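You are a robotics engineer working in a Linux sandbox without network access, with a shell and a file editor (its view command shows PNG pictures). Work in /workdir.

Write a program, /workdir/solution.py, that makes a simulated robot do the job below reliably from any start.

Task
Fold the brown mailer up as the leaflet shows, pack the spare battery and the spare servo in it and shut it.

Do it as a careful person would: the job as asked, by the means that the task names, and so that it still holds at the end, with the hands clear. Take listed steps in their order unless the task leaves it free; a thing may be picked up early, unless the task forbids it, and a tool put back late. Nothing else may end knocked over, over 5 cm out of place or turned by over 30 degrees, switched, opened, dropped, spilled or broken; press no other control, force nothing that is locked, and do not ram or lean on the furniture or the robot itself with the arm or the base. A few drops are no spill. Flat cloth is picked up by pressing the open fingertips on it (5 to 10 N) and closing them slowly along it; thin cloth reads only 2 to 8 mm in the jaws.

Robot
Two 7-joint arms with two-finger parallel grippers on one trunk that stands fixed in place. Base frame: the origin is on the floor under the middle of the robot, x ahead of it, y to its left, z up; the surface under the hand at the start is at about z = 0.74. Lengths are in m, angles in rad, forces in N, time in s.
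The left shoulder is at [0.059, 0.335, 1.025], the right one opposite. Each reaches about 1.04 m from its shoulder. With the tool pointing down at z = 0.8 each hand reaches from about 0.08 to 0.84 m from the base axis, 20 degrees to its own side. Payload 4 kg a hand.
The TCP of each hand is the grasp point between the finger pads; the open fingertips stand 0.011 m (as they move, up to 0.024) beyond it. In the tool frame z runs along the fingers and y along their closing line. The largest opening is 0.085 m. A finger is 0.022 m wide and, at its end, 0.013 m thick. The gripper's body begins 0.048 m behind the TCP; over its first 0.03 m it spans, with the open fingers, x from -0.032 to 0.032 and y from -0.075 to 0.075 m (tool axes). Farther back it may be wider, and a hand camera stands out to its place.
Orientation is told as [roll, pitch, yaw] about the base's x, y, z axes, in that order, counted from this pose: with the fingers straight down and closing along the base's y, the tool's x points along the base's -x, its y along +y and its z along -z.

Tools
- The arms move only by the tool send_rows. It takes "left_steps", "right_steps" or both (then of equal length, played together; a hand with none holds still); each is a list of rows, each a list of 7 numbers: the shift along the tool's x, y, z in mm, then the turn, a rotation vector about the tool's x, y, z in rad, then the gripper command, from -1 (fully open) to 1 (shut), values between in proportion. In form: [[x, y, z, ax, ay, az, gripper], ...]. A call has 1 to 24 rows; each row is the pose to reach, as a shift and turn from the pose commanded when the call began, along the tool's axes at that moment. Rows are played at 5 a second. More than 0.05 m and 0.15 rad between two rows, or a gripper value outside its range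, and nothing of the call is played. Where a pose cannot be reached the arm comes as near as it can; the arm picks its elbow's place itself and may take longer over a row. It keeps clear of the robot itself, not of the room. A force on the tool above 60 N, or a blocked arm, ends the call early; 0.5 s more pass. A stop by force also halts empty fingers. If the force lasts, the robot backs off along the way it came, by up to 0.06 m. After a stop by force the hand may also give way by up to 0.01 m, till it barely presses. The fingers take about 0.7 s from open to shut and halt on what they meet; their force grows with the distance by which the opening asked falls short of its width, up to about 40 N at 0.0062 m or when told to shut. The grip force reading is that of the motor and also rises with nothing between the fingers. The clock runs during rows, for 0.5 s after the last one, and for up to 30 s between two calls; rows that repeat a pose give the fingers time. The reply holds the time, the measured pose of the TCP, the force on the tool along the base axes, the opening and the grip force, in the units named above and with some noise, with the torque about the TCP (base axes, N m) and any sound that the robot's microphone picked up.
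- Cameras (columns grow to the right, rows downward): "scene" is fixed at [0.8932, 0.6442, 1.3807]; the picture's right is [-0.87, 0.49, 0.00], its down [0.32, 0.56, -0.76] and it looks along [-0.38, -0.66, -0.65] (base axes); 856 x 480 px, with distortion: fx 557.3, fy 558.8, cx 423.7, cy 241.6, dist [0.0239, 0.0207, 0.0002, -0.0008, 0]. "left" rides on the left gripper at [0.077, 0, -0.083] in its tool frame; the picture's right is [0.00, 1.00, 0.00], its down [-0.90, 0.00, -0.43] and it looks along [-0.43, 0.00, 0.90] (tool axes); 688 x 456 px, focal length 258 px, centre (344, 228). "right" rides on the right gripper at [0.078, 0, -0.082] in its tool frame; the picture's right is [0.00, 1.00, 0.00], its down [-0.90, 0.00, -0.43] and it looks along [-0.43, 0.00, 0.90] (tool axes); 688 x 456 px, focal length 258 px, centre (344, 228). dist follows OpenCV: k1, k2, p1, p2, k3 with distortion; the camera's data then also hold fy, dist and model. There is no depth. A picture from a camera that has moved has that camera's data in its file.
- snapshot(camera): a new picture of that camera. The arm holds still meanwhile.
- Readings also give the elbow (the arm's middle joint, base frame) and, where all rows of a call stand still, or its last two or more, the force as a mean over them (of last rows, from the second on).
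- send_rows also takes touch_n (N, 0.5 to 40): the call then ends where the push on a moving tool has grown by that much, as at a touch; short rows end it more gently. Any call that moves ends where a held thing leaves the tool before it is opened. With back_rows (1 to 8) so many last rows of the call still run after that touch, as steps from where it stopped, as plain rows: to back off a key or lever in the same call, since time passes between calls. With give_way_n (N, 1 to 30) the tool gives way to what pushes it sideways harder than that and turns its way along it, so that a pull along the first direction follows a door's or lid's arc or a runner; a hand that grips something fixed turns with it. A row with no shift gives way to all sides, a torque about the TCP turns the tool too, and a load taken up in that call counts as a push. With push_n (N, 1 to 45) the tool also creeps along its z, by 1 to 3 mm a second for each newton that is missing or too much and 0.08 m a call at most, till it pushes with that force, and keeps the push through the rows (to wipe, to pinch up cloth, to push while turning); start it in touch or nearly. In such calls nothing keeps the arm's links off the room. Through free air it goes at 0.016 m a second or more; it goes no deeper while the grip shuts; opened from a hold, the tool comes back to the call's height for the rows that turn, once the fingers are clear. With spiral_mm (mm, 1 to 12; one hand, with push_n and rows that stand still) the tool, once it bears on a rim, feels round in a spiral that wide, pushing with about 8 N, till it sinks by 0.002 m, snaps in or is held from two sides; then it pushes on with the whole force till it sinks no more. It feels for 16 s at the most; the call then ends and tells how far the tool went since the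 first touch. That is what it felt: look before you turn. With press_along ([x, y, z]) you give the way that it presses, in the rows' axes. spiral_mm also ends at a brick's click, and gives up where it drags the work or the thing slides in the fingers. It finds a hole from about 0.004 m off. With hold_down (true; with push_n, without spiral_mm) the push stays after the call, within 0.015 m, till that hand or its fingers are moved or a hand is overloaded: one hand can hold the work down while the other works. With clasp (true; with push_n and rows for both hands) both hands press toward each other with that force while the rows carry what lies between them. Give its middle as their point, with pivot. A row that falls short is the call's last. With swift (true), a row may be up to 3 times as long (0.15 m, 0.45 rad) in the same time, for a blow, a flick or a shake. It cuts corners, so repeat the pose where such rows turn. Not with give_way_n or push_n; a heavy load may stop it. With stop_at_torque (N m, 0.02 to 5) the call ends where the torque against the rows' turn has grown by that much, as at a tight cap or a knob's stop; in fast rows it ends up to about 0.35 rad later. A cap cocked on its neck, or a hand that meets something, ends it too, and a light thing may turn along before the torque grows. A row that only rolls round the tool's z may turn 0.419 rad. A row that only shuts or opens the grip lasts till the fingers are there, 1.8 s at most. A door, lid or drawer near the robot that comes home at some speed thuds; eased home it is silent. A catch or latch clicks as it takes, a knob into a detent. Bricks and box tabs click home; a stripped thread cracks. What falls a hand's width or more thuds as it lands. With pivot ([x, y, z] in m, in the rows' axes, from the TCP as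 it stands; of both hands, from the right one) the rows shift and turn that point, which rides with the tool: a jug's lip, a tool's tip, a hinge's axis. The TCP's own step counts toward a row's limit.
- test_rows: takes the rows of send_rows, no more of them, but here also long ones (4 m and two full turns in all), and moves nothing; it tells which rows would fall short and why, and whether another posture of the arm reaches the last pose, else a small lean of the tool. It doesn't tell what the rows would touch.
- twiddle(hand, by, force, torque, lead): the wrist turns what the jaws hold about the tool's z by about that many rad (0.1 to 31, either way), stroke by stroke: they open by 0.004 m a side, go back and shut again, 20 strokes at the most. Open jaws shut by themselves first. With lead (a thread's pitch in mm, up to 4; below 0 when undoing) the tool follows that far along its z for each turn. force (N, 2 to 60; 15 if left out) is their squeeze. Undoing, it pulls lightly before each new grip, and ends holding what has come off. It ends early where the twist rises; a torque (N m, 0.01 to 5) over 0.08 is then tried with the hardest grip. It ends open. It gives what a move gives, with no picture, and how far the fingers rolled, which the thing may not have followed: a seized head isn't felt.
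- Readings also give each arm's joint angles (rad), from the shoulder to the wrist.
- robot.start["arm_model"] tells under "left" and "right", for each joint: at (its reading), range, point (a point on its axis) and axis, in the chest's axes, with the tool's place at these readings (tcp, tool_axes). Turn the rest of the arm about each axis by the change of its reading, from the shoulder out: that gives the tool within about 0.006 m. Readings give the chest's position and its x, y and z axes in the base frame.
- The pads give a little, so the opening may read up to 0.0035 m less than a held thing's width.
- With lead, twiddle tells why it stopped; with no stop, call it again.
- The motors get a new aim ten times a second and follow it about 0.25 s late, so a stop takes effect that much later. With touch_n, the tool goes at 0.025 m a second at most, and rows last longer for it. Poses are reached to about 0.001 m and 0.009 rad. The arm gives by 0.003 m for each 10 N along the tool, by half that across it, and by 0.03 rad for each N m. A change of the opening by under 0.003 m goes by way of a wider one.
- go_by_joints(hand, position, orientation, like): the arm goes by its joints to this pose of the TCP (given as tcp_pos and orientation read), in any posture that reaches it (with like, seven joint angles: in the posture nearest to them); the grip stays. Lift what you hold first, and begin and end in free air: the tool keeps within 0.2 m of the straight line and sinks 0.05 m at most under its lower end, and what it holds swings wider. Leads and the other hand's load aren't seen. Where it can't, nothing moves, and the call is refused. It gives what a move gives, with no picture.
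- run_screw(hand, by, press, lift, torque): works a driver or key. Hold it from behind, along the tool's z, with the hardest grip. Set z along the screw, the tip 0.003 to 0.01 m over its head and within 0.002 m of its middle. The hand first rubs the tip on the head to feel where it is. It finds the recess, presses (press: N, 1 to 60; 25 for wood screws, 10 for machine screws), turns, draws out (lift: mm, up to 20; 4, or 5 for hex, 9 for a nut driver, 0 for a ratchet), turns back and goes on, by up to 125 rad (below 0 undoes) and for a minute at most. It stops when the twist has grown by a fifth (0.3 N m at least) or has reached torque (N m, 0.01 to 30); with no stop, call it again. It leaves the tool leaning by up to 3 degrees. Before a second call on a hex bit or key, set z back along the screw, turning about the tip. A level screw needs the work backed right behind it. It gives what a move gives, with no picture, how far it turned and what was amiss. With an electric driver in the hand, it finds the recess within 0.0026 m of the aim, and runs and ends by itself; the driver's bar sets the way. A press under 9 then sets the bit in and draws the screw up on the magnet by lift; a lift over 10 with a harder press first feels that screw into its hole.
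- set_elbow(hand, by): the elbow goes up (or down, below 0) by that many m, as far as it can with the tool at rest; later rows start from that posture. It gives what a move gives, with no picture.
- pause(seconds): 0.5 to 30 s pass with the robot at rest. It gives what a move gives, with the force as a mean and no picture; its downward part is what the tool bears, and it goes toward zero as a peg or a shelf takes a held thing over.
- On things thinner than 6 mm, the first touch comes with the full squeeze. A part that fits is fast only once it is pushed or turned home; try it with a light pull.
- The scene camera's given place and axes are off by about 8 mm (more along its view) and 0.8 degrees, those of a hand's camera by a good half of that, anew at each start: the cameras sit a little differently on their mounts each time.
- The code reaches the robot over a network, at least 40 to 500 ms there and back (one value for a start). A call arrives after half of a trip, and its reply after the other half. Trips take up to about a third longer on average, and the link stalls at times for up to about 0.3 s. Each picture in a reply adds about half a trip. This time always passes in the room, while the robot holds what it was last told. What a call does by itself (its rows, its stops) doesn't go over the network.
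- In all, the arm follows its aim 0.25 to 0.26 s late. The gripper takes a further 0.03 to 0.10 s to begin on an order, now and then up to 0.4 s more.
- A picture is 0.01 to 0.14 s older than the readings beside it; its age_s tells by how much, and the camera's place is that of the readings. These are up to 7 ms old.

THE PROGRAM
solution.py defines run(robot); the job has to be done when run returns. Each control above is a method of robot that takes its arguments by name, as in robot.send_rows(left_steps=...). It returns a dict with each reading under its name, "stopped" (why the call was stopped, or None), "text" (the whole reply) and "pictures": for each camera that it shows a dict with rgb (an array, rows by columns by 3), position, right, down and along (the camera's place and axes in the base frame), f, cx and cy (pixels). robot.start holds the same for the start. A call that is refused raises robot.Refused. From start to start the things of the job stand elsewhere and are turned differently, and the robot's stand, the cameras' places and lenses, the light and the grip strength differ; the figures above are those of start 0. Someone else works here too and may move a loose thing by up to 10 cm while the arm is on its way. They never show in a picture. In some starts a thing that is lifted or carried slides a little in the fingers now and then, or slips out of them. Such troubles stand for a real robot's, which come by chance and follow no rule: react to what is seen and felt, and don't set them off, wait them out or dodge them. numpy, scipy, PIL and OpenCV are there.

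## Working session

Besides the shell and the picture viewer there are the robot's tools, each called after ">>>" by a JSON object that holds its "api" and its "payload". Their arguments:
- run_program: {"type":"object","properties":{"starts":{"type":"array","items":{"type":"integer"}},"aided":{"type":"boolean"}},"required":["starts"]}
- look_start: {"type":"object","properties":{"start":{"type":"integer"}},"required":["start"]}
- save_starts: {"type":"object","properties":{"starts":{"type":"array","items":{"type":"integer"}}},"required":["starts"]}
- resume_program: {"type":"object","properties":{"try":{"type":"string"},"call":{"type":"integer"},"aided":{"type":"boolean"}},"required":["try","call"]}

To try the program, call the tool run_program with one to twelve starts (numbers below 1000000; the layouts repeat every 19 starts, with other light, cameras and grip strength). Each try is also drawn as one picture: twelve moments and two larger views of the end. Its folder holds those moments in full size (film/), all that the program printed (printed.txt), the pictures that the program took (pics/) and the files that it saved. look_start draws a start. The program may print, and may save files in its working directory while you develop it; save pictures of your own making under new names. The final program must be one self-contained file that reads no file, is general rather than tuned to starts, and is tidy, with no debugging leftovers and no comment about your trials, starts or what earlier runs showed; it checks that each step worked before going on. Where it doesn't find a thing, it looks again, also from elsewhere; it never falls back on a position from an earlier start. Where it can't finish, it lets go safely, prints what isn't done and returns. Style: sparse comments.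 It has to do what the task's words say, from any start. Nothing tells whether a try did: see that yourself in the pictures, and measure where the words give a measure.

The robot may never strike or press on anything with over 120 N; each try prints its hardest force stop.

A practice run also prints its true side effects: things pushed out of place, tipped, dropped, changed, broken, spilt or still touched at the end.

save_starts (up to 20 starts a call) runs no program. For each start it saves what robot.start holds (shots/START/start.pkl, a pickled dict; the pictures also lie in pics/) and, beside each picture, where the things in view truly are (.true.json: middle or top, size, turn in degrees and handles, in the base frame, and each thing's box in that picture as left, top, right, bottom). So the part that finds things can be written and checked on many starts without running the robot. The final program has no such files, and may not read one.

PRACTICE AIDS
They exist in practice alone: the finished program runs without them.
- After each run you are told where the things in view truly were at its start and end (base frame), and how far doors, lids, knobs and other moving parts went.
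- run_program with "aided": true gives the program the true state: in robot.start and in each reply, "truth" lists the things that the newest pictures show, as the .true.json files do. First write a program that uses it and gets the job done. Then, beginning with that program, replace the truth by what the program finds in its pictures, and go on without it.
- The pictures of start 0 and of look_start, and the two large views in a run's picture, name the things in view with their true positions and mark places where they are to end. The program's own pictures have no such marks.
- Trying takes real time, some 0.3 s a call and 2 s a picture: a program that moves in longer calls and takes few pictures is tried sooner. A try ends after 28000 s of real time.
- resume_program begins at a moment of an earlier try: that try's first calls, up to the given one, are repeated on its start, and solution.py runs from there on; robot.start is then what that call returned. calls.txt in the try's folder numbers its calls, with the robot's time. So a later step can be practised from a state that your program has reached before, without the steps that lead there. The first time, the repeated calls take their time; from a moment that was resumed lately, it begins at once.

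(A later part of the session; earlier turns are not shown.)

```bash
cd /workdir && cat src/d_sight.py src/e_table.py src/f_poses.py
```

```text
CELL = 4

# A face of an item: its coloured boxes and label as (x0, y0, x1, y1) about the grip, its middle and how telling it is.
Face = collections.namedtuple('Face', 'boxes label offset trust')
Item = collections.namedtuple('Item', 'channel width faces')
ITEMS = {'battery': Item(1, 30, [Face([(-15, -26, 15, 26)], (-7, -21, 7, 21), 0, 1),
                                 Face([(-8, -26, 8, 26)], (0, 0, 0, 0), 0, .57)]),
         'servo': Item(2, 33, [Face([(-16.5, -9.5, 16.5, 21.5), (-22.5, 14.5, 22.5, 18), (-8, 21, 8, 26)],
                                    (-14, -10, 14, 11), 8, 1),
                               Face([(-8.5, -17, 8.5, 17)], (0, 0, 0, 0), 0, .57)])}


def sample(image, uv):
    uv = np.asarray(uv, 'f4')
    return cv2.remap(image, uv[..., 0], uv[..., 1], cv2.INTER_LINEAR, borderMode=cv2.BORDER_REPLICATE)


def blur(image, sigma):
    return cv2.GaussianBlur(image, (0, 0), sigma)


def warmth(rgb):
    return np.log((rgb[..., 0] + 5) / (rgb[..., 2] + 5))


class View:
    """A hand camera's picture. `mount` is that camera's shared correction: shift and turn in its own axes."""

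    def __init__(self, picture, side, mount, hands):
        self.rgb = np.asarray(picture['rgb'], 'f4')
        self.side, self.mount = side, mount
        self.f, self.centre = picture['f'], V(picture['cx'], picture['cy']) - .5
        axes = np.array([picture[k] for k in ('right', 'down', 'along')]).T
        self.given = V(*picture['position']) * 1000, rotvec(turn_of(axes))
        self.update()
        covered = np.zeros(self.rgb.shape[:2], 'u1')
        for p, R, gap in hands:
            for box in hand_boxes(gap) @ R.T + p:
                uv, depth = self.project(np.linspace(box[::2], box[1::2], 9).reshape(-1, 3))
                if (depth > 12).sum() > 2:
                    cv2.fillConvexPoly(covered, cv2.convexHull(np.round(uv[depth > 12]).astype('i4')), 1)
        covered[[0, -1]], covered[:, [0, -1]] = 1, 1
        self.room = cv2.distanceTransform(1 - covered, cv2.DIST_L2, 3)

    def update(self):
        p, R = self.given
        self.eye, self.axes = p + R @ self.mount[:3], R @ rotvec(np.radians(self.mount[3:]))

    def project(self, points):
        q = (points - self.eye) @ self.axes
        return self.centre + self.f * q[..., :2] / np.maximum(q[..., 2:], 1), q[..., 2]

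    def from_above(self, grid):
        """The picture's colours at these points of the room, and where it shows them."""
        uv, depth = self.project(grid)
        return sample(self.rgb, uv), (sample(self.room, uv) > 4) & (depth > 20)

    def edges(self, frame, angles, panels=None):
        points, across, owner, free = BLANK.edges(angles, frame.from_base(self.eye), panels)
        if not len(points):
            return points, across, owner, free, np.zeros((0, 2)), np.zeros((0, 2))
        uv, depth = self.project(frame.to_base(points))
        normal = self.project(frame.to_base(points + across))[0] - uv
        normal /= lengths(normal)[:, None] + 1e-9
        shown = (sample(self.room, uv[None])[0] > 5) & (depth > 25)
        return tuple(v[shown] for v in (points, across, owner, free, uv, normal))

    def profiles(self, uv, normal, span):
        """The colours across each edge point, and how much the card's colour fades at each pixel on the way."""
        line = uv[:, None] + normal[:, None] * np.arange(-span - 3, span + 4)[:, None]
        tangent = (normal[:, ::-1] * (1, -1))[:, None]
        rgb = np.mean([sample(self.rgb, line + tangent * k) for k in (-2, -1, 0, 1, 2)], 0)
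        warm, n = warmth(rgb), 2 * span + 1
        step = sum(warm[:, k:k + n] - warm[:, 6 - k:6 - k + n] for k in range(3)) / 3
        return rgb, step * (sample(self.room, line)[:, 3:-3] > 2)

    def support(self, frame, angles, panels):
        """By how much the edges of these panels that the picture bears out outnumber the others."""
        _, _, _, free, uv, normal = self.edges(frame, angles, panels)
        if not len(uv):
            return 0
        rgb, step = self.profiles(uv, normal, 2)
        light = np.log(rgb.sum(2) + 15)
        line = np.minimum(abs(light[:, 4:-2] - light[:, 2:-4]).max(1) / .2, 1)
        outline = np.clip((step * (.6, .9, 1, .9, .6)).max(1) / np.maximum(step.max(1), .4), 0, 1)
        card = warmth(rgb[:, :3]).mean(1) > .3
        return (card * np.where(free, np.maximum(outline, .5 * line), .8 * line) - .45).sum()

    def find_outline(self, uv, normal, span):
        """How many pixels along its normal each point lies from a step out of card colour, and if there is one."""
        (rgb, step), rows = self.profiles(uv, normal, span), np.arange(len(uv))
        best = (np.minimum(step, .5 + step / 5) * (1 - .4 * np.linspace(-1, 1, 2 * span + 1) ** 2)).argmax(1)
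        near = rgb[rows[:, None], best[:, None] + np.arange(7)]
        card = near[..., 0] - near[..., 2] * (near[:, 5:, 0].sum(1) / (near[:, 5:, 2].sum(1) + 1))[:, None]
        fall = np.maximum(-np.diff(card), 0) ** 2 + 1e-6
        return best - span + fall @ (np.arange(6) - 2.5) / fall.sum(1), step[rows, best] > .25


def fit(views, frame, angles, spread, panels=None, spans=(14, 8, 5, 3, 3), calibrate=False):
    """Lays the model's outline on the pictures. `spread` tells how far each crease may be from its given angle.

    Returns the frame, the angles and the share of the outline that was found where the model has it.
    """
    creases = [BLANK.NAMES.index(name) for name in spread]
    mounts = {v.side: v.mount for v in views} if calibrate else {}
    prior = 1 / V(30, 30, 10, *spread.values(), *[5, 5, 5, .6, .6, .6] * len(mounts)) ** 2
    n, angles, share = 3 + len(creases), dict(angles), 0
    change = np.r_[np.zeros(n), np.ravel(list(mounts.values()))]
    for span in spans:
        rows, misses, total = [], [], 0
        for view in views:
            points, across, owner, free, uv, normal = view.edges(frame, angles, panels)
            if not free.any():
                continue
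            points, across, owner, uv, normal = (v[free] for v in (points, across, owner, uv, normal))
            miss, found = view.find_outline(uv, normal, span)
            world, out = frame.to_base(points), across @ frame.R.T
            J = np.zeros((len(points), len(prior)))
            J[:, :2] = out[:, :2]
            levers = [np.radians(np.cross(Z, points))] + BLANK.levers(angles, points, owner, creases)
            J[:, 2:n] = np.transpose([(lever * across).sum(1) for lever in levers])
            if calibrate:
                k = n + 6 * list(mounts).index(view.side)
                J[:, k:k + 6] = -np.c_[out @ view.axes, np.radians(np.cross(world - view.eye, out)) @ view.axes]
            rows.append((J * lengths(view.project(world + out)[0] - uv)[:, None])[found])
            misses.append(miss[found])
            total += len(points)
        if not total:
            break
        J, miss, step = np.vstack(rows), np.concatenate(misses), np.zeros(len(prior))
        for scale in span * V(1, .7, .5, .35, .25, .25):
            weight = .1 / (1 + ((miss - J @ step) / scale) ** 2) ** 2
            step = np.linalg.solve(J.T * weight @ J + np.diag(prior), J.T @ (weight * miss) - prior * change)
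        change += step
        frame = frame.moved(*step[:3])
        angles.update({name: angles.get(name, 0) + d for name, d in zip(spread, step[3:])})
        for mount, d in zip(mounts.values(), step[n:].reshape(-1, 6)):
            mount += d
        for view in views:
            view.update()
        share = (abs(miss - J @ step) < 1.5).sum() / max(total, 60)
    return frame, angles, share


def level_grid(xs, ys, z):
    return np.stack(np.meshgrid(xs, ys, [z], indexing='ij'), -1)[:, :, 0]


def table_grid(z):
    return level_grid(np.arange(60., 1000, CELL), np.arange(-560., 700, CELL), z)


def find_blank(views, z):
    """Searches the whole table for the flat blank's outline."""
    grid, half = table_grid(z), 64
    slope, count = np.zeros((2, *grid.shape[:2]), 'f4'), 0
    for view in views:
        rgb, shown = view.from_above(grid)
        step = np.array(np.gradient(blur(warmth(rgb), 1.5)))
        slope += step / np.maximum(np.hypot(*step), .12) * cv2.erode(shown.astype('u1'), np.ones((5, 5)))
        count = count + shown
    slope /= np.maximum(count, 1)
    points, across, _, free = BLANK.edges({}, V(0, 50, 1e4))
    found = []
    for yaw in range(-180, 180, 4):
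        R = rot(Z, yaw)
        i, j = np.round(points[free] @ R.T / CELL + half).astype(int).T[:2]
        kernel = np.zeros((2, 2 * half + 1, 2 * half + 1), 'f4')
        kernel[:, i, j] = -(across[free] @ R.T).T[:2]
        score = sum(cv2.filter2D(s, -1, k, borderType=cv2.BORDER_CONSTANT) for s, k in zip(slope, kernel))
        at = np.unravel_index(score.argmax(), score.shape)
        found.append((score[at] / free.sum(), *grid[at][:2], yaw))
    score, x, y, yaw = max(found)
    return Frame(x, y, yaw, z), score


def search(views, frame, angles, panels, reach):
    """Searches round the mailer's last place for the outline of these panels."""
    steps = np.arange(-reach, reach + 1, 6)
    shifts = level_grid(steps, steps, 0).reshape(-1, 3)
    slopes = []
    for view in views:
        slope = np.dstack(np.gradient(blur(warmth(view.rgb), 3))[::-1])
        slopes.append(slope * ((view.room > 5) / np.maximum(lengths(slope), .04))[..., None])
    found = []
    for turn in sweep(-.4 * reach, .4 * reach, 4):
        trial, score = frame.moved(0, 0, turn), np.zeros(len(shifts))
        for view, slope in zip(views, slopes):
            points, across, _, free = BLANK.edges(angles, trial.from_base(view.eye), panels)
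            points, across = trial.to_base(points[free][::2]), across[free][::2] @ trial.R.T
            if len(points):
                normal = view.project(points + across)[0] - view.project(points)[0]
                normal /= lengths(normal)[:, None] + 1e-9
                score -= (sample(slope, view.project(points + shifts[:, None])[0]) * normal).sum((1, 2))
        found.append((score.max(), *shifts[score.argmax(), :2], turn))
    return frame.moved(*max(found)[1:])


def find_angles(views, frame, angles, ranges):
    """The angles in these ranges that the pictures bear out best. A side wall is tried along with its inner wall."""
    names = list(ranges)
    while names:
        n = 2 if names[0][0] == 'outer' else 1
        group, names = names[:n], names[n:]
        panels = BLANK.beyond(group) & ~BLANK.beyond(names)
        trials = [{**angles, **dict(zip(group, values))}
                  for values in itertools.product(*[sweep(*ranges[name], 1 + n) for name in group])]
        angles = max(trials, key=lambda trial: sum(view.support(frame, trial, panels) for view in views))
    return angles


def hue(rgb, channel):
    """From 0 to 1: how far this colour channel stands out above the other two."""
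    tone = np.log(rgb + 10)
    return np.clip((tone[..., channel] - np.delete(tone, channel, -1).max(-1) - .1) / .2, 0, 1)


def find_item(views, item, frame, last):
    """Searches the whole table for a patch of the item's colour and size, best near the mailer or its last place."""
    grid = table_grid(frame.origin[2] + 12)
    total, count = 0, 0
    for view in views:
        rgb, shown = view.from_above(grid)
        total, count = total + hue(rgb, ITEMS[item].channel) * shown, count + shown
    radius = np.hypot(*np.mgrid[-48:49:CELL, -48:49:CELL])
    middle, ring = radius < 22, (radius > 38) & (radius < 49)
    colour = (total / np.maximum(count, 1)).astype('f4')
    score = cv2.filter2D(colour, -1, middle / middle.sum() - 4 * ring / ring.sum())
    score -= np.minimum(lengths(grid - frame.origin) - 400, lengths(grid - last) - 120).clip(0) / 300
    at = np.unravel_index(score.argmax(), score.shape)
    return grid[at] if score[at] > .15 else None


def find_grip(view, item, near):
    """How well the item is seen, the frame in which fingers closing along x take it, and its middle's y in that."""
    kind, half = ITEMS[item], 70
    u = np.arange(-half, half + 1.)
    grid = near + np.stack([*np.meshgrid(u, u), np.full((len(u), len(u)), 3)], -1)
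    rgb, shown = view.from_above(grid)
    colour = (hue(rgb, kind.channel) * shown).astype('f4')
    square = np.stack(np.meshgrid(u[half - 36:half + 37], u[half - 36:half + 37]), -1)
    found = []
    for (boxes, label, offset, trust), yaw in itertools.product(kind.faces, range(0, 360, 3)):
        local = square @ rot(Z, yaw)[:2, :2]
        depth = [np.minimum(local - b[:2], b[2:] - local).min(2) for b in (label, *boxes)]
        inside = np.clip(np.max(depth[1:], 0) + .5, 0, 1)
        weight = inside * (depth[0] < 0) - (1 - inside) * (np.max(depth[1:], 0) > -7)
        score = cv2.filter2D(colour, -1, weight, borderType=cv2.BORDER_CONSTANT)
        at = np.unravel_index(score.argmax(), score.shape)
        found.append((trust * score[at] / weight[weight > 0].sum(), *grid[at][:2], yaw, offset))
    score, x, y, yaw, offset = max(found)
    return score, Frame(x, y, yaw, near[2] - 12), offset


def find_packed(view, item, frame):
    """The points of the box's floor that the item covers. Glare may turn it white."""
    grid, channel = level_grid(np.arange(-66., 67, 2), np.arange(-42., 43, 2), 14), ITEMS[item].channel
    rgb, shown = view.from_above(frame.to_base(grid))
    card = np.median(rgb, (0, 1))
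    white = (warmth(rgb) < .6 * warmth(card)) & (rgb[..., 2] > 2 * card[2]) & (hue(rgb, 3 - channel) == 0)
    covered = (shown & (white | (hue(rgb, channel) > .2))).astype('u1')
    count, patch = cv2.connectedComponents(cv2.morphologyEx(covered, cv2.MORPH_OPEN, np.ones((3, 3))))
    return max((grid[patch == k] for k in range(1, count)), key=len, default=[])
class Table:
    """A map of the table top: how far each place is from its edge and from what stands on it."""
    TINTS = np.array([[1 / 3, 1 / 3, 1 / 3], [2.5, 0, -2.5], [-1.25, 2.5, -1.25]]).T

    def __init__(self, views, frame, items):
        self.grid = table_grid(frame.origin[2])
        covered = self.mask([frame.to_base(BLANK.filling({}))]) | self.grown(self.mask([[p] for p in items]), 44)
        covered = self.grown(covered, 12)
        known = self.grown(covered, 16) & ~covered
        maps = [(view.side, *view.from_above(self.grid)) for view in views]
        patches = []
        for side in SIDES:
            tones = [(np.log(blur(rgb, .9) + 10) @ self.TINTS, shown) for s, rgb, shown in maps if s == side]
            usual = np.median(np.vstack([tone[known & shown] for tone, shown in tones]), 0)
            for tone, shown in tones:
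                steep = np.sqrt((np.array(np.gradient(tone, axis=(0, 1))) ** 2).sum((0, 3)))
                even = shown & (steep < .07) & (abs(tone - usual) < (1.5, .55, .3)).all(2)
                patches.append(cv2.connectedComponents(self.grown(even, -8).astype('u1'))[1])
        free = known.copy()
        for _, patch in itertools.product(range(2), patches):
            met = np.bincount(patch[free], minlength=patch.max() + 1) > 25
            free |= met[patch] & (patch > 0)
        free &= ~known | np.any(patches, 0)
        top = np.zeros(free.shape, 'u1')
        broad = self.grown(self.grown(free, -12), 26)
        cv2.fillConvexPoly(top, cv2.convexHull(cv2.findNonZero(broad.astype('u1'))), 1)
        free = self.grown(self.grown(free | covered, 34), -20)
        self.inside = self.distance(top > 0) - self.distance(top == 0)
        things = ~free & (self.inside >= 12)
        bulky, things = self.grown(self.grown(things, -16), 16).astype('u1'), things.astype('u1')
        for outline in cv2.findContours(bulky, cv2.RETR_EXTERNAL, cv2.CHAIN_APPROX_SIMPLE)[0]:
            cv2.fillConvexPoly(things, cv2.convexHull(outline), 1)
        self.clear = self.distance((things == 0) | covered)

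    def cells(self, points):
        cells = np.round((np.asarray(points)[..., :2] - self.grid[0, 0, :2]) / CELL).astype(int)
        return tuple(np.moveaxis(np.clip(cells, 0, np.array(self.grid.shape[:2]) - 1), -1, 0))

    def at(self, field, points):
        return field[self.cells(points)]

    def mask(self, clouds):
        mask = np.zeros(self.grid.shape[:2], bool)
        for points in clouds:
            mask[self.cells(points)] = True
        return mask

    def distance(self, mask):
        return cv2.distanceTransform(mask.astype('u1'), cv2.DIST_L2, 5) * CELL

    def grown(self, mask, by):
        return self.distance(~mask) <= by if by > 0 else self.distance(mask) > -by

    def lack(self, field, origins, points, margin):
        """By how much the worst of the points, set off from each origin, misses the margin."""
        return np.maximum(margin - self.at(field, origins[..., None, :] + points), 0).max(-1)

    def crowding(self, pose):
        """How much of the hand is over or close to something that stands on the table, or may stand beside it."""
        points = hand_points(pose)
        low = points[points[:, 2] < self.grid[0, 0, 2] + 290]
        return ((15 - self.at(self.clear, low)).clip(0) + 2 * (self.at(self.inside, low) < -30)).sum() / 100

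    def work_places(self, arms):
        """Where the mailer is to lie for its front and back, for its sides and for its lid."""
        z, R = self.grid[0, 0, 2], rot(Z, -90)
        origins = np.array([(x, y, z) for x in range(315, 600, 5) for y in range(-180, 220, 10)])

        def both(*points):
            return np.array([(s * x, y, 0) for x, y in points for s in SIDES]) @ R.T

        def with_tuck_hand(s):
            return (self.lack(self.inside, origins, V(s * 28, -98.5, 0)[None] @ R.T, 10)
                    + self.lack(self.inside, origins, V(-s * 160, 0, 0)[None] @ R.T, 30)
                    + np.maximum(arms.stretch(s, origins + R @ V(0, 265, 24)) - 690, 0))

        rim = BLANK.points[::3]
        first = (np.where(origins[:, 1] < 0, with_tuck_hand(RIGHT), with_tuck_hand(LEFT))
                 + self.lack(self.inside, origins, both((78, -46)), 10)
                 + self.lack(self.clear, origins, np.vstack([rim @ R.T, both((15, 264))]), 8)
                 + lengths((origins - V(335, 20, z)) * (.03, .06, 0)))
        off_middle = .06 * lengths(origins - V(465, 20, z))
        second = (self.lack(self.inside, origins, both((200, -26)), 8) + off_middle
                  + self.lack(self.clear, origins, np.vstack([rim[rim[:, 1] < 100] @ R.T, both((230, 0))]), 12))
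        third = (self.lack(self.inside, origins, both((80, -50)), 20) + off_middle
                 + self.lack(self.clear, origins, both((110, 100)), 12))
        return [Frame(*origins[cost.argmin(), :2], -90, z) for cost in (first, second, third)]

    def route(self, start, goal, points):
        """Frames from start to goal that turn the blank where there is most room."""
        pivot, turn = V(0, 60, 0), wrap(goal.yaw - start.yaw)
        a, b = start.to_base(pivot), goal.to_base(pivot)
        vias = (a + b) / 2 + np.array([(x, y, 0) for x in range(-150, 151, 15) for y in range(-150, 151, 15)])

        def along(via, k):
            share = np.interp(k, [0, .2, .8, 1], [0, 0, 1, 1]) if abs(turn) > 20 else k
            middle = via + (a - via) * max(0, 1 - k / .3) + (b - via) * max(0, k / .3 - 7 / 3)
            return middle, start.yaw + turn * share

        cost = .1 * np.hypot(lengths(vias - a), lengths(vias - b))
        for k in np.linspace(0, 1, 21):
            middle, yaw = along(vias, k)
            outline = (points - pivot) @ rot(Z, yaw).T
            cost += (self.lack(self.clear, middle, outline, 10) + np.maximum(100 - self.at(self.inside, middle), 0)
                     + np.maximum(170 - middle[:, 0] - outline[:, 0].min(), 0) / 2)
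        frames = [start]
        for k in np.linspace(0, 1, 400):
            middle, yaw = along(vias[cost.argmin()], k)
            frame = Frame(*(middle - rot(Z, yaw) @ pivot)[:2], yaw, a[2])
            if frame.apart(frames[-1]) > 6:
                frames.append(frame)
        return frames + [goal]

    def parking(self, taken, item, others, arms):
        """A hand, and a place where it can put the item clear of the area taken."""
        places = self.grid + V(0, 0, 12)
        margins = [3 * (self.inside - 42), 1.5 * (self.clear - 65), 1.5 * (self.distance(~taken) - 55),
                   places[..., 0] - 230, *[lengths(places - p) - 90 for p in others]]
        costs = []
        for s in SIDES:
            stretch = arms.stretch(s, places)
            misses = np.minimum(margins + [670 - stretch, stretch - 290, 90 - s * places[..., 1]], 0)
            costs.append((misses ** 2).sum(0) / 15 + .08 * lengths(places - item) + .2 * (120 - self.clear).clip(0)
                         + 1e4 * (s * item[1] > 90))
        k, *cell = np.unravel_index(np.argmin(costs), np.shape(costs))
        return SIDES[k], places[tuple(cell)]


FINGER = np.array([(s * x, y, z) for x, y, z in ((11, -3, 0), (11, 3.5, 0), (7.5, 10, -6)) for s in SIDES])
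# Ear angles, and the hand's heading and leans at each.
EAR_HAND = {1: ([0, 40, 80, 120, 160], [178, 145, 105, 90, 90], [47, 45, 35, 30, 28], [-3, -14, -24, -25, -25]),
            -1: ([0, 60, 160], [270, 270, 270], [20, 20, 12], [-5, -8, -6])}


def swung(out, a, up=Z):
    return out * cosd(a) + up * sind(a)


def bulge(R, direction, points=TIP):
    """How far the fingertips stand out in that direction."""
    return float((points @ R.T @ direction).max())


def against(hinge, out, a, length, inset, R):
    """Shut fingers on the outer side of a flap at angle a, their end `inset` from its free edge."""
    along, normal, axis = swung(out, a), swung(out, a - 90), np.cross(out, Z)
    edge, finger = hinge + length * along + 1.5 * normal, unit(R[:, 2] - axis * (R[:, 2] @ axis))
    if finger @ normal > 0:
        aside = np.cross(axis, finger)
        return put(edge + inset * finger + aside * bulge(R, -aside), R)
    return put(edge - inset * along + normal * bulge(R, -normal), R)


def under(hinge, out, a, length, R):
    return against(hinge, out, a, length, np.interp(a, [0, 45, 70], [10, 12, 15]), R)


def ear_pose(s, end, wall, a):
    """Shut fingers on the outer face of the ear of the front (end -1) or back (end 1) wall."""
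    keys = EAR_HAND[end]
    R = hand(*[np.interp(a, keys[0], values) for values in keys[1:]], s)
    wall += np.interp(a, [0, 20, 70, 120], [0, 4, 4, 0 if end < 0 else -8])
    inward = swung(end * Y, wall + 90)
    normal = swung(s * X, a - 90, inward)
    spot = V(s * 75, end * 46.5, 1.5) + 25 * swung(end * Y, wall) + 28 * swung(s * X, a, inward)
    return put(spot + normal * (1.5 + bulge(R, -normal, np.vstack([TIP, TIP - 12 * Z]))), R)


def back_grip(s, a, gap=0):
    """The fingers round the upright tuck, with back wall and lid raised together to angle a."""
    R, radius = hand(0, 0, -np.interp(a, [60, 135], [0, 15]), -s), np.interp(a, [0, 30], [142.6, 144.6])
    return opened(withdrawn(put(V(s * 10, 46.5, 1.5) + radius * swung(Y, a), R), 20.5), gap)


def ear_view(s):
    return put((s * 150, -80, 110), hand(270, 20, -5, s))


def ear_grip(s, back, gap, away=0):
    turn = rot(X, back - 90)
    R = turn @ hand(270, 0, -20, s)
    return opened(withdrawn(put(V(s * 75, 46.5, 1.5) + turn @ V(0, -19, 27), R), away), gap)


def side_pose(s, outer, top, inner, inset, lean):
    """Shut fingers on the outer face of the inner wall."""
    hinge = V(s * 78.3, 0, 1.5) + 53 * swung(s * X, outer) + 6.9 * swung(s * X, outer + top)
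    pose = against(hinge, s * X, outer + top + inner, 50.8, inset, hand(270, lean, -10, s))
    return shifted(pose, 0, 0, max(0, .5 + bulge(pose[1], -Z) - pose[0][2] - 24 * pose[1][2, 2]))


def iron_pose(s, top, lean, force):
    """The fingertips' end on the ridge over the top strip, pressing with that force."""
    normal = swung(s * X, 90 - lean)
    ridge = V(s * 78.3, 0, 54.5) + 6.9 * swung(s * X, 90 + top) + 3 * normal
    return put(ridge - force * normal * V(.8, 0, .4), hand(270, lean, -8, s))


def straddle(s, outer, height, lean, gap):
    """The open hand over a side wall, the end of its outer pad on the outer wall."""
    R, gap = hand(270, lean, -10, s), 4 * round(gap / 4)
    spot = V(s * 78.3, 0, 1.5) + height * swung(s * X, outer) + 1.5 * swung(s * X, outer - 90)
    return put(spot, R, gap, (0, np.sign(R[0, 1]) * s * gap / 2))


def lid_axes(back, lid):
    return V(0, 46.5, 1.5) + 53.1 * swung(Y, back), swung(Y, back + lid), swung(Y, back + lid + 90)


def wing_pose(s, back, lid, a):
    """One finger of the open hand on a wing, the other behind the lid."""
    hinge, along, inward = lid_axes(back, lid)
    R = rot(X, back - 90) @ hand(0, 68, 0, s)
    finger, normal = np.sign(R[:, 1] @ inward), swung(s * X, a - 90, inward)
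    spot = hinge + 50 * along + s * 67.3 * X + 31 * swung(s * X, a, inward)
    spot += normal * (1.5 + bulge(R, -normal, FINGER * (1, finger, 1)))
    gap = 4 * round((44 if a < 85 else (spot - hinge) @ inward - 1.5 + np.interp(a, [85, 110], [12, 0])) / 4)
    return put(spot, R, gap, (0, finger * (gap / 2 + 3)))


def tuck_grip(back, lid, tuck, gap, away=0):
    hinge, along, inward = lid_axes(back, lid)
    R = rot(X, back + lid + tuck - 90) @ hand(0, 72)
    return opened(withdrawn(put(hinge + 89.5 * along + 32 * X + 28 * swung(along, tuck, inward), R), away), gap)


def corner_pose(back, slope, inset, tilt, gap):
    """The open hand over the corner of lid and tuck, the end of its rear pad on the lid."""
    hinge, along, inward = lid_axes(back, slope - back)
    R, gap = rot(X, tilt) @ hand(180, 20), 4 * round(gap / 4)
    return put(hinge + (89.5 - inset) * along - 1.5 * inward + 32 * X, R, gap, (-11, np.sign(R[1, 1]) * gap / 2))


def corner_key(slope, tuck):
    """The numbers for corner_pose at which the front pad bends the tuck to this angle."""
    span = -25 * X - 1.5 * Z - 28 * swung(X, tuck) - 1.5 * swung(X, tuck - 90)
    return slope, 25, wrap(slope + bearing(span[::2])), norm(span)
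```

```bash
cd /workdir && cat src/g_bench.py
```

```text
class Bench:
    """The two hands, and what their cameras last told about the table, the mailer and the items."""

    def __init__(self, robot):
        self.arms = Arms(robot)
        self.mount = {s: np.zeros(6) for s in SIDES}
        self.z, self.frame, self.table, self.places, self.carried = 740., None, None, [], None
        self.angles, self.doubt, self.items, self.packed, self.holding = {}, {}, {}, {}, {}

    def view(self, s):
        picture = self.arms.call('snapshot', camera=NAME[s])['pictures'][NAME[s]]
        return View(picture, s, self.mount[s], [self.arms.pose(k) for k in SIDES])

    def views_from(self, x, y, apart, height, heading):
        self.arms.reach({s: (V(x, y - s * apart, self.z + height), hand(s * heading), 85) for s in SIDES})
        return [self.view(s) for s in SIDES]

    def scan(self):
        """Looks over the table, farther to each side if need be, till the flat blank is found."""
        for y in 30, -110, 170:
            views = self.views_from(430, y, 150, 350, 180) + self.views_from(510, y + 30, 170, 300, 0)
            frame, score = find_blank(views, self.z)
            if score > .15:
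                return views, frame
        raise Failed('the flat mailer was not found')

    def survey(self):
        """Finds the flat blank and the items, maps the table and corrects the cameras' mounts."""
        views, frame = self.scan()
        x, y, _ = frame.to_base((0, 50, 0))
        views += self.views_from(max(x, 400), y, 120, 200, -90)
        self.frame = fit(views, frame, {}, {}, spans=(14, 14, 8, 5, 3, 3), calibrate=True)[0]
        shares = [fit([view], self.frame, {}, {}, spans=(2,))[2] for view in views[-2:]]
        check(min(shares) > .6, 'the mailer has moved')
        s = self.nearer_hand(self.frame.origin)
        over = put(self.frame.to_base((0, 30, 25)), hand(-s * 90))
        self.arms.reach({s: over, -s: shifted(self.arms.aim[-s], 0, s * 80, 0)})
        check(self.arms.play({s: [shifted(over, 0, 0, -45)]}, step=2, touch_n=3), 'the table was not felt')
        self.arms.wait(.5)
        self.z = self.arms.tip(s)[2] - 3
        self.arms.lift(s)
        self.frame = fit(views, Frame(*self.frame.origin[:2], self.frame.yaw, self.z), {}, {}, calibrate=True)[0]
        self.confirm()
        self.find_items(views)
        self.table = Table(views, self.frame, list(self.items.values()))

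    def find_items(self, views):
        for item in sorted(ITEMS.keys() - self.packed.keys()):
            last = self.items.get(item, self.frame.origin)
            spot = find_item(views, item, self.frame, last)
            if spot is None:
                spot = find_item(views + self.views_from(400, 0, 220, 350, 90), item, self.frame, last)
            check(spot is not None, f'the {item} was not found')
            self.items[item] = spot

    def overview(self, unsure=()):
        """Looks at the mailer from high above."""
        self.let_go()
        x, y, _ = self.frame.origin
        self.rise(230)
        views = self.views_from(np.clip(x + 40, 430, 520), np.clip(y, -60, 100), 150, 290, 0)
        try:
            self.locate(views, dict(unsure))
        except Failed:
            views = self.views_from(430, 30, 150, 350, 180)
            self.locate(views, dict(unsure))
        return views

    def inspect(self, *sides, unsure):
        """Looks at the upper parts of the box from the front and the side."""
        self.reach({s: put((s * 165, -80, 190), hand(0, 45, 0, s), 85) for s in sides})
        self.look(unsure=unsure)

    def look(self, *sides, unsure=()):
        self.locate([self.view(s) for s in sides or SIDES], dict(unsure))

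    def locate(self, views, unsure):
        """Updates the frame and the angles. `unsure` gives the ranges of the creases that may be anywhere."""
        known = ~BLANK.beyond(unsure)
        spread = {name: 5 if len(views) > 1 else 1 for name, a in self.angles.items() if a and name[0] != 'top'}
        frame, angles, share = fit(views, self.frame, self.angles, spread, known)
        enough, good = (.3, .5) if self.holding else (.5, .8)
        for reach in (120,) if self.holding else (120, 300):
            if share < enough or reach == 120 and (share < good or frame.apart(self.frame) > 8):
                again = fit(views, search(views, self.frame, self.angles, known, reach), self.angles, spread, known)
                if again[2] > share + .07:
                    frame, angles, share = again
        check(share > enough, 'the mailer is not in sight')
        if unsure:
            spread.update(dict.fromkeys(unsure, 3))
            frame, angles, _ = fit(views, frame, find_angles(views, frame, angles, unsure), spread, spans=(6, 4, 3))
        self.frame, self.angles = frame, angles

    def angle(self, *names):
        return [self.angles.get(name, 0) for name in names]

    def room_at(self, pose):
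        """How far the hand keeps from the card, at this pose in the room and on its way down to it."""
        card = self.frame.to_base(BLANK.filling(self.angles))
        return min(clearance(withdrawn(pose, d), card[card[:, 2] > self.z + 8]) for d in (0, 40, 80, 120))

    def nearer_hand(self, point):
        return min(SIDES, key=lambda s: norm(point - self.arms.shoulder[s]))

    def reach(self, goals, top=0):
        self.arms.reach({s: self.frame.pose(pose) for s, pose in goals.items()}, self.z + top)

    def arrive(self, goals, top=0):
        """Brings the hands to poses at the mailer and makes sure that it is still there."""
        self.reach(goals, top)
        self.confirm()

    def confirm(self):
        before = self.frame
        self.look()
        check(self.frame.apart(before) < 20, 'the mailer has moved')

    def move(self, s, poses, step=25):
        stopped = self.arms.play({s: [self.frame.pose(pose) for pose in poses]}, step)
        check(not stopped, f'the {NAME[s]} hand was stopped ({stopped})')

    def rise(self, height):
        lack = {s: self.z + height - self.arms.tip(s)[2] for s in SIDES}
        paths = {s: [shifted(self.arms.aim[s], 0, 0, lack[s])] for s in SIDES if lack[s] > 5}
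        if paths:
            self.arms.play(paths, 40)
        for s in paths:
            self.arms.refine(s)

    def let_go(self, *sides, by=70):
        for s in sides or SIDES:
            if s in self.holding:
                self.arms.lift(s, by=by, gap=self.holding.pop(s))

    def hold_flat(self, s, spot, R, force, bias, other, top):
        """Presses the blank on the table, leaning against the push that is to come."""
        pose = put((*spot, bulge(R, -Z) + 5), R)
        self.arrive({s: shifted(pose, 0, 0, 35), -s: other}, top)
        self.holding[s] = None
        self.move(s, [shifted(pose, 0, 0, 12), shifted(pose, 0, 0, 3), pose])
        self.arms.bear(s, force)
        if any(bias):
            self.arms.bear(s, force, .8 * (self.frame.R @ V(*bias, 0) + self.arms.force(s) * (1, 1, 0)))

    def hold_front(self, s, other, place):
        """Pinches the front wall, takes the mailer to its place by it and presses it down."""
        def pinch(z, gap):
            return opened(put((s * 42, -46.5 - 40 * cosd(self.angles['front']), z), hand(0, 20, 0, s)), gap)

        if s in self.holding:
            return self.arrive({-s: other})
        self.let_go(-s)
        self.arrive({s: pinch(85, 26), -s: shifted(other, -s * 40, 0, 30)}, 150)
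        self.holding[s] = 26
        self.move(s, [pinch(75, 26), pinch(35, 26), pinch(35, 26), pinch(35, 0), pinch(35, 0)])
        check(self.arms.gap(s) < 8, 'the front wall was not pinched')
        if self.frame.apart(place) > 20:
            self.frame = place
            self.reach({-s: shifted(other, -s * 40, 0, 80)})
            self.move(s, [pinch(35, 0)] * 2, 10)
        self.arms.bear(s, 12)
        self.arrive({-s: other})

    def hold_rim(self, s, other):
        """Presses on top of a side wall."""
        def rim(above):
            return put((s * 79.8, -15, 58.5 + above), hand(0, 15, -20, s), 0, (-4, 0))

        if s in self.holding:
            return self.arrive({-s: other})
        self.let_go(-s)
        self.arrive({s: rim(25), -s: other}, 150)
        self.holding[s] = None
        self.move(s, [rim(6), rim(2)])
        self.arms.bear(s, 35)
        self.look()
```

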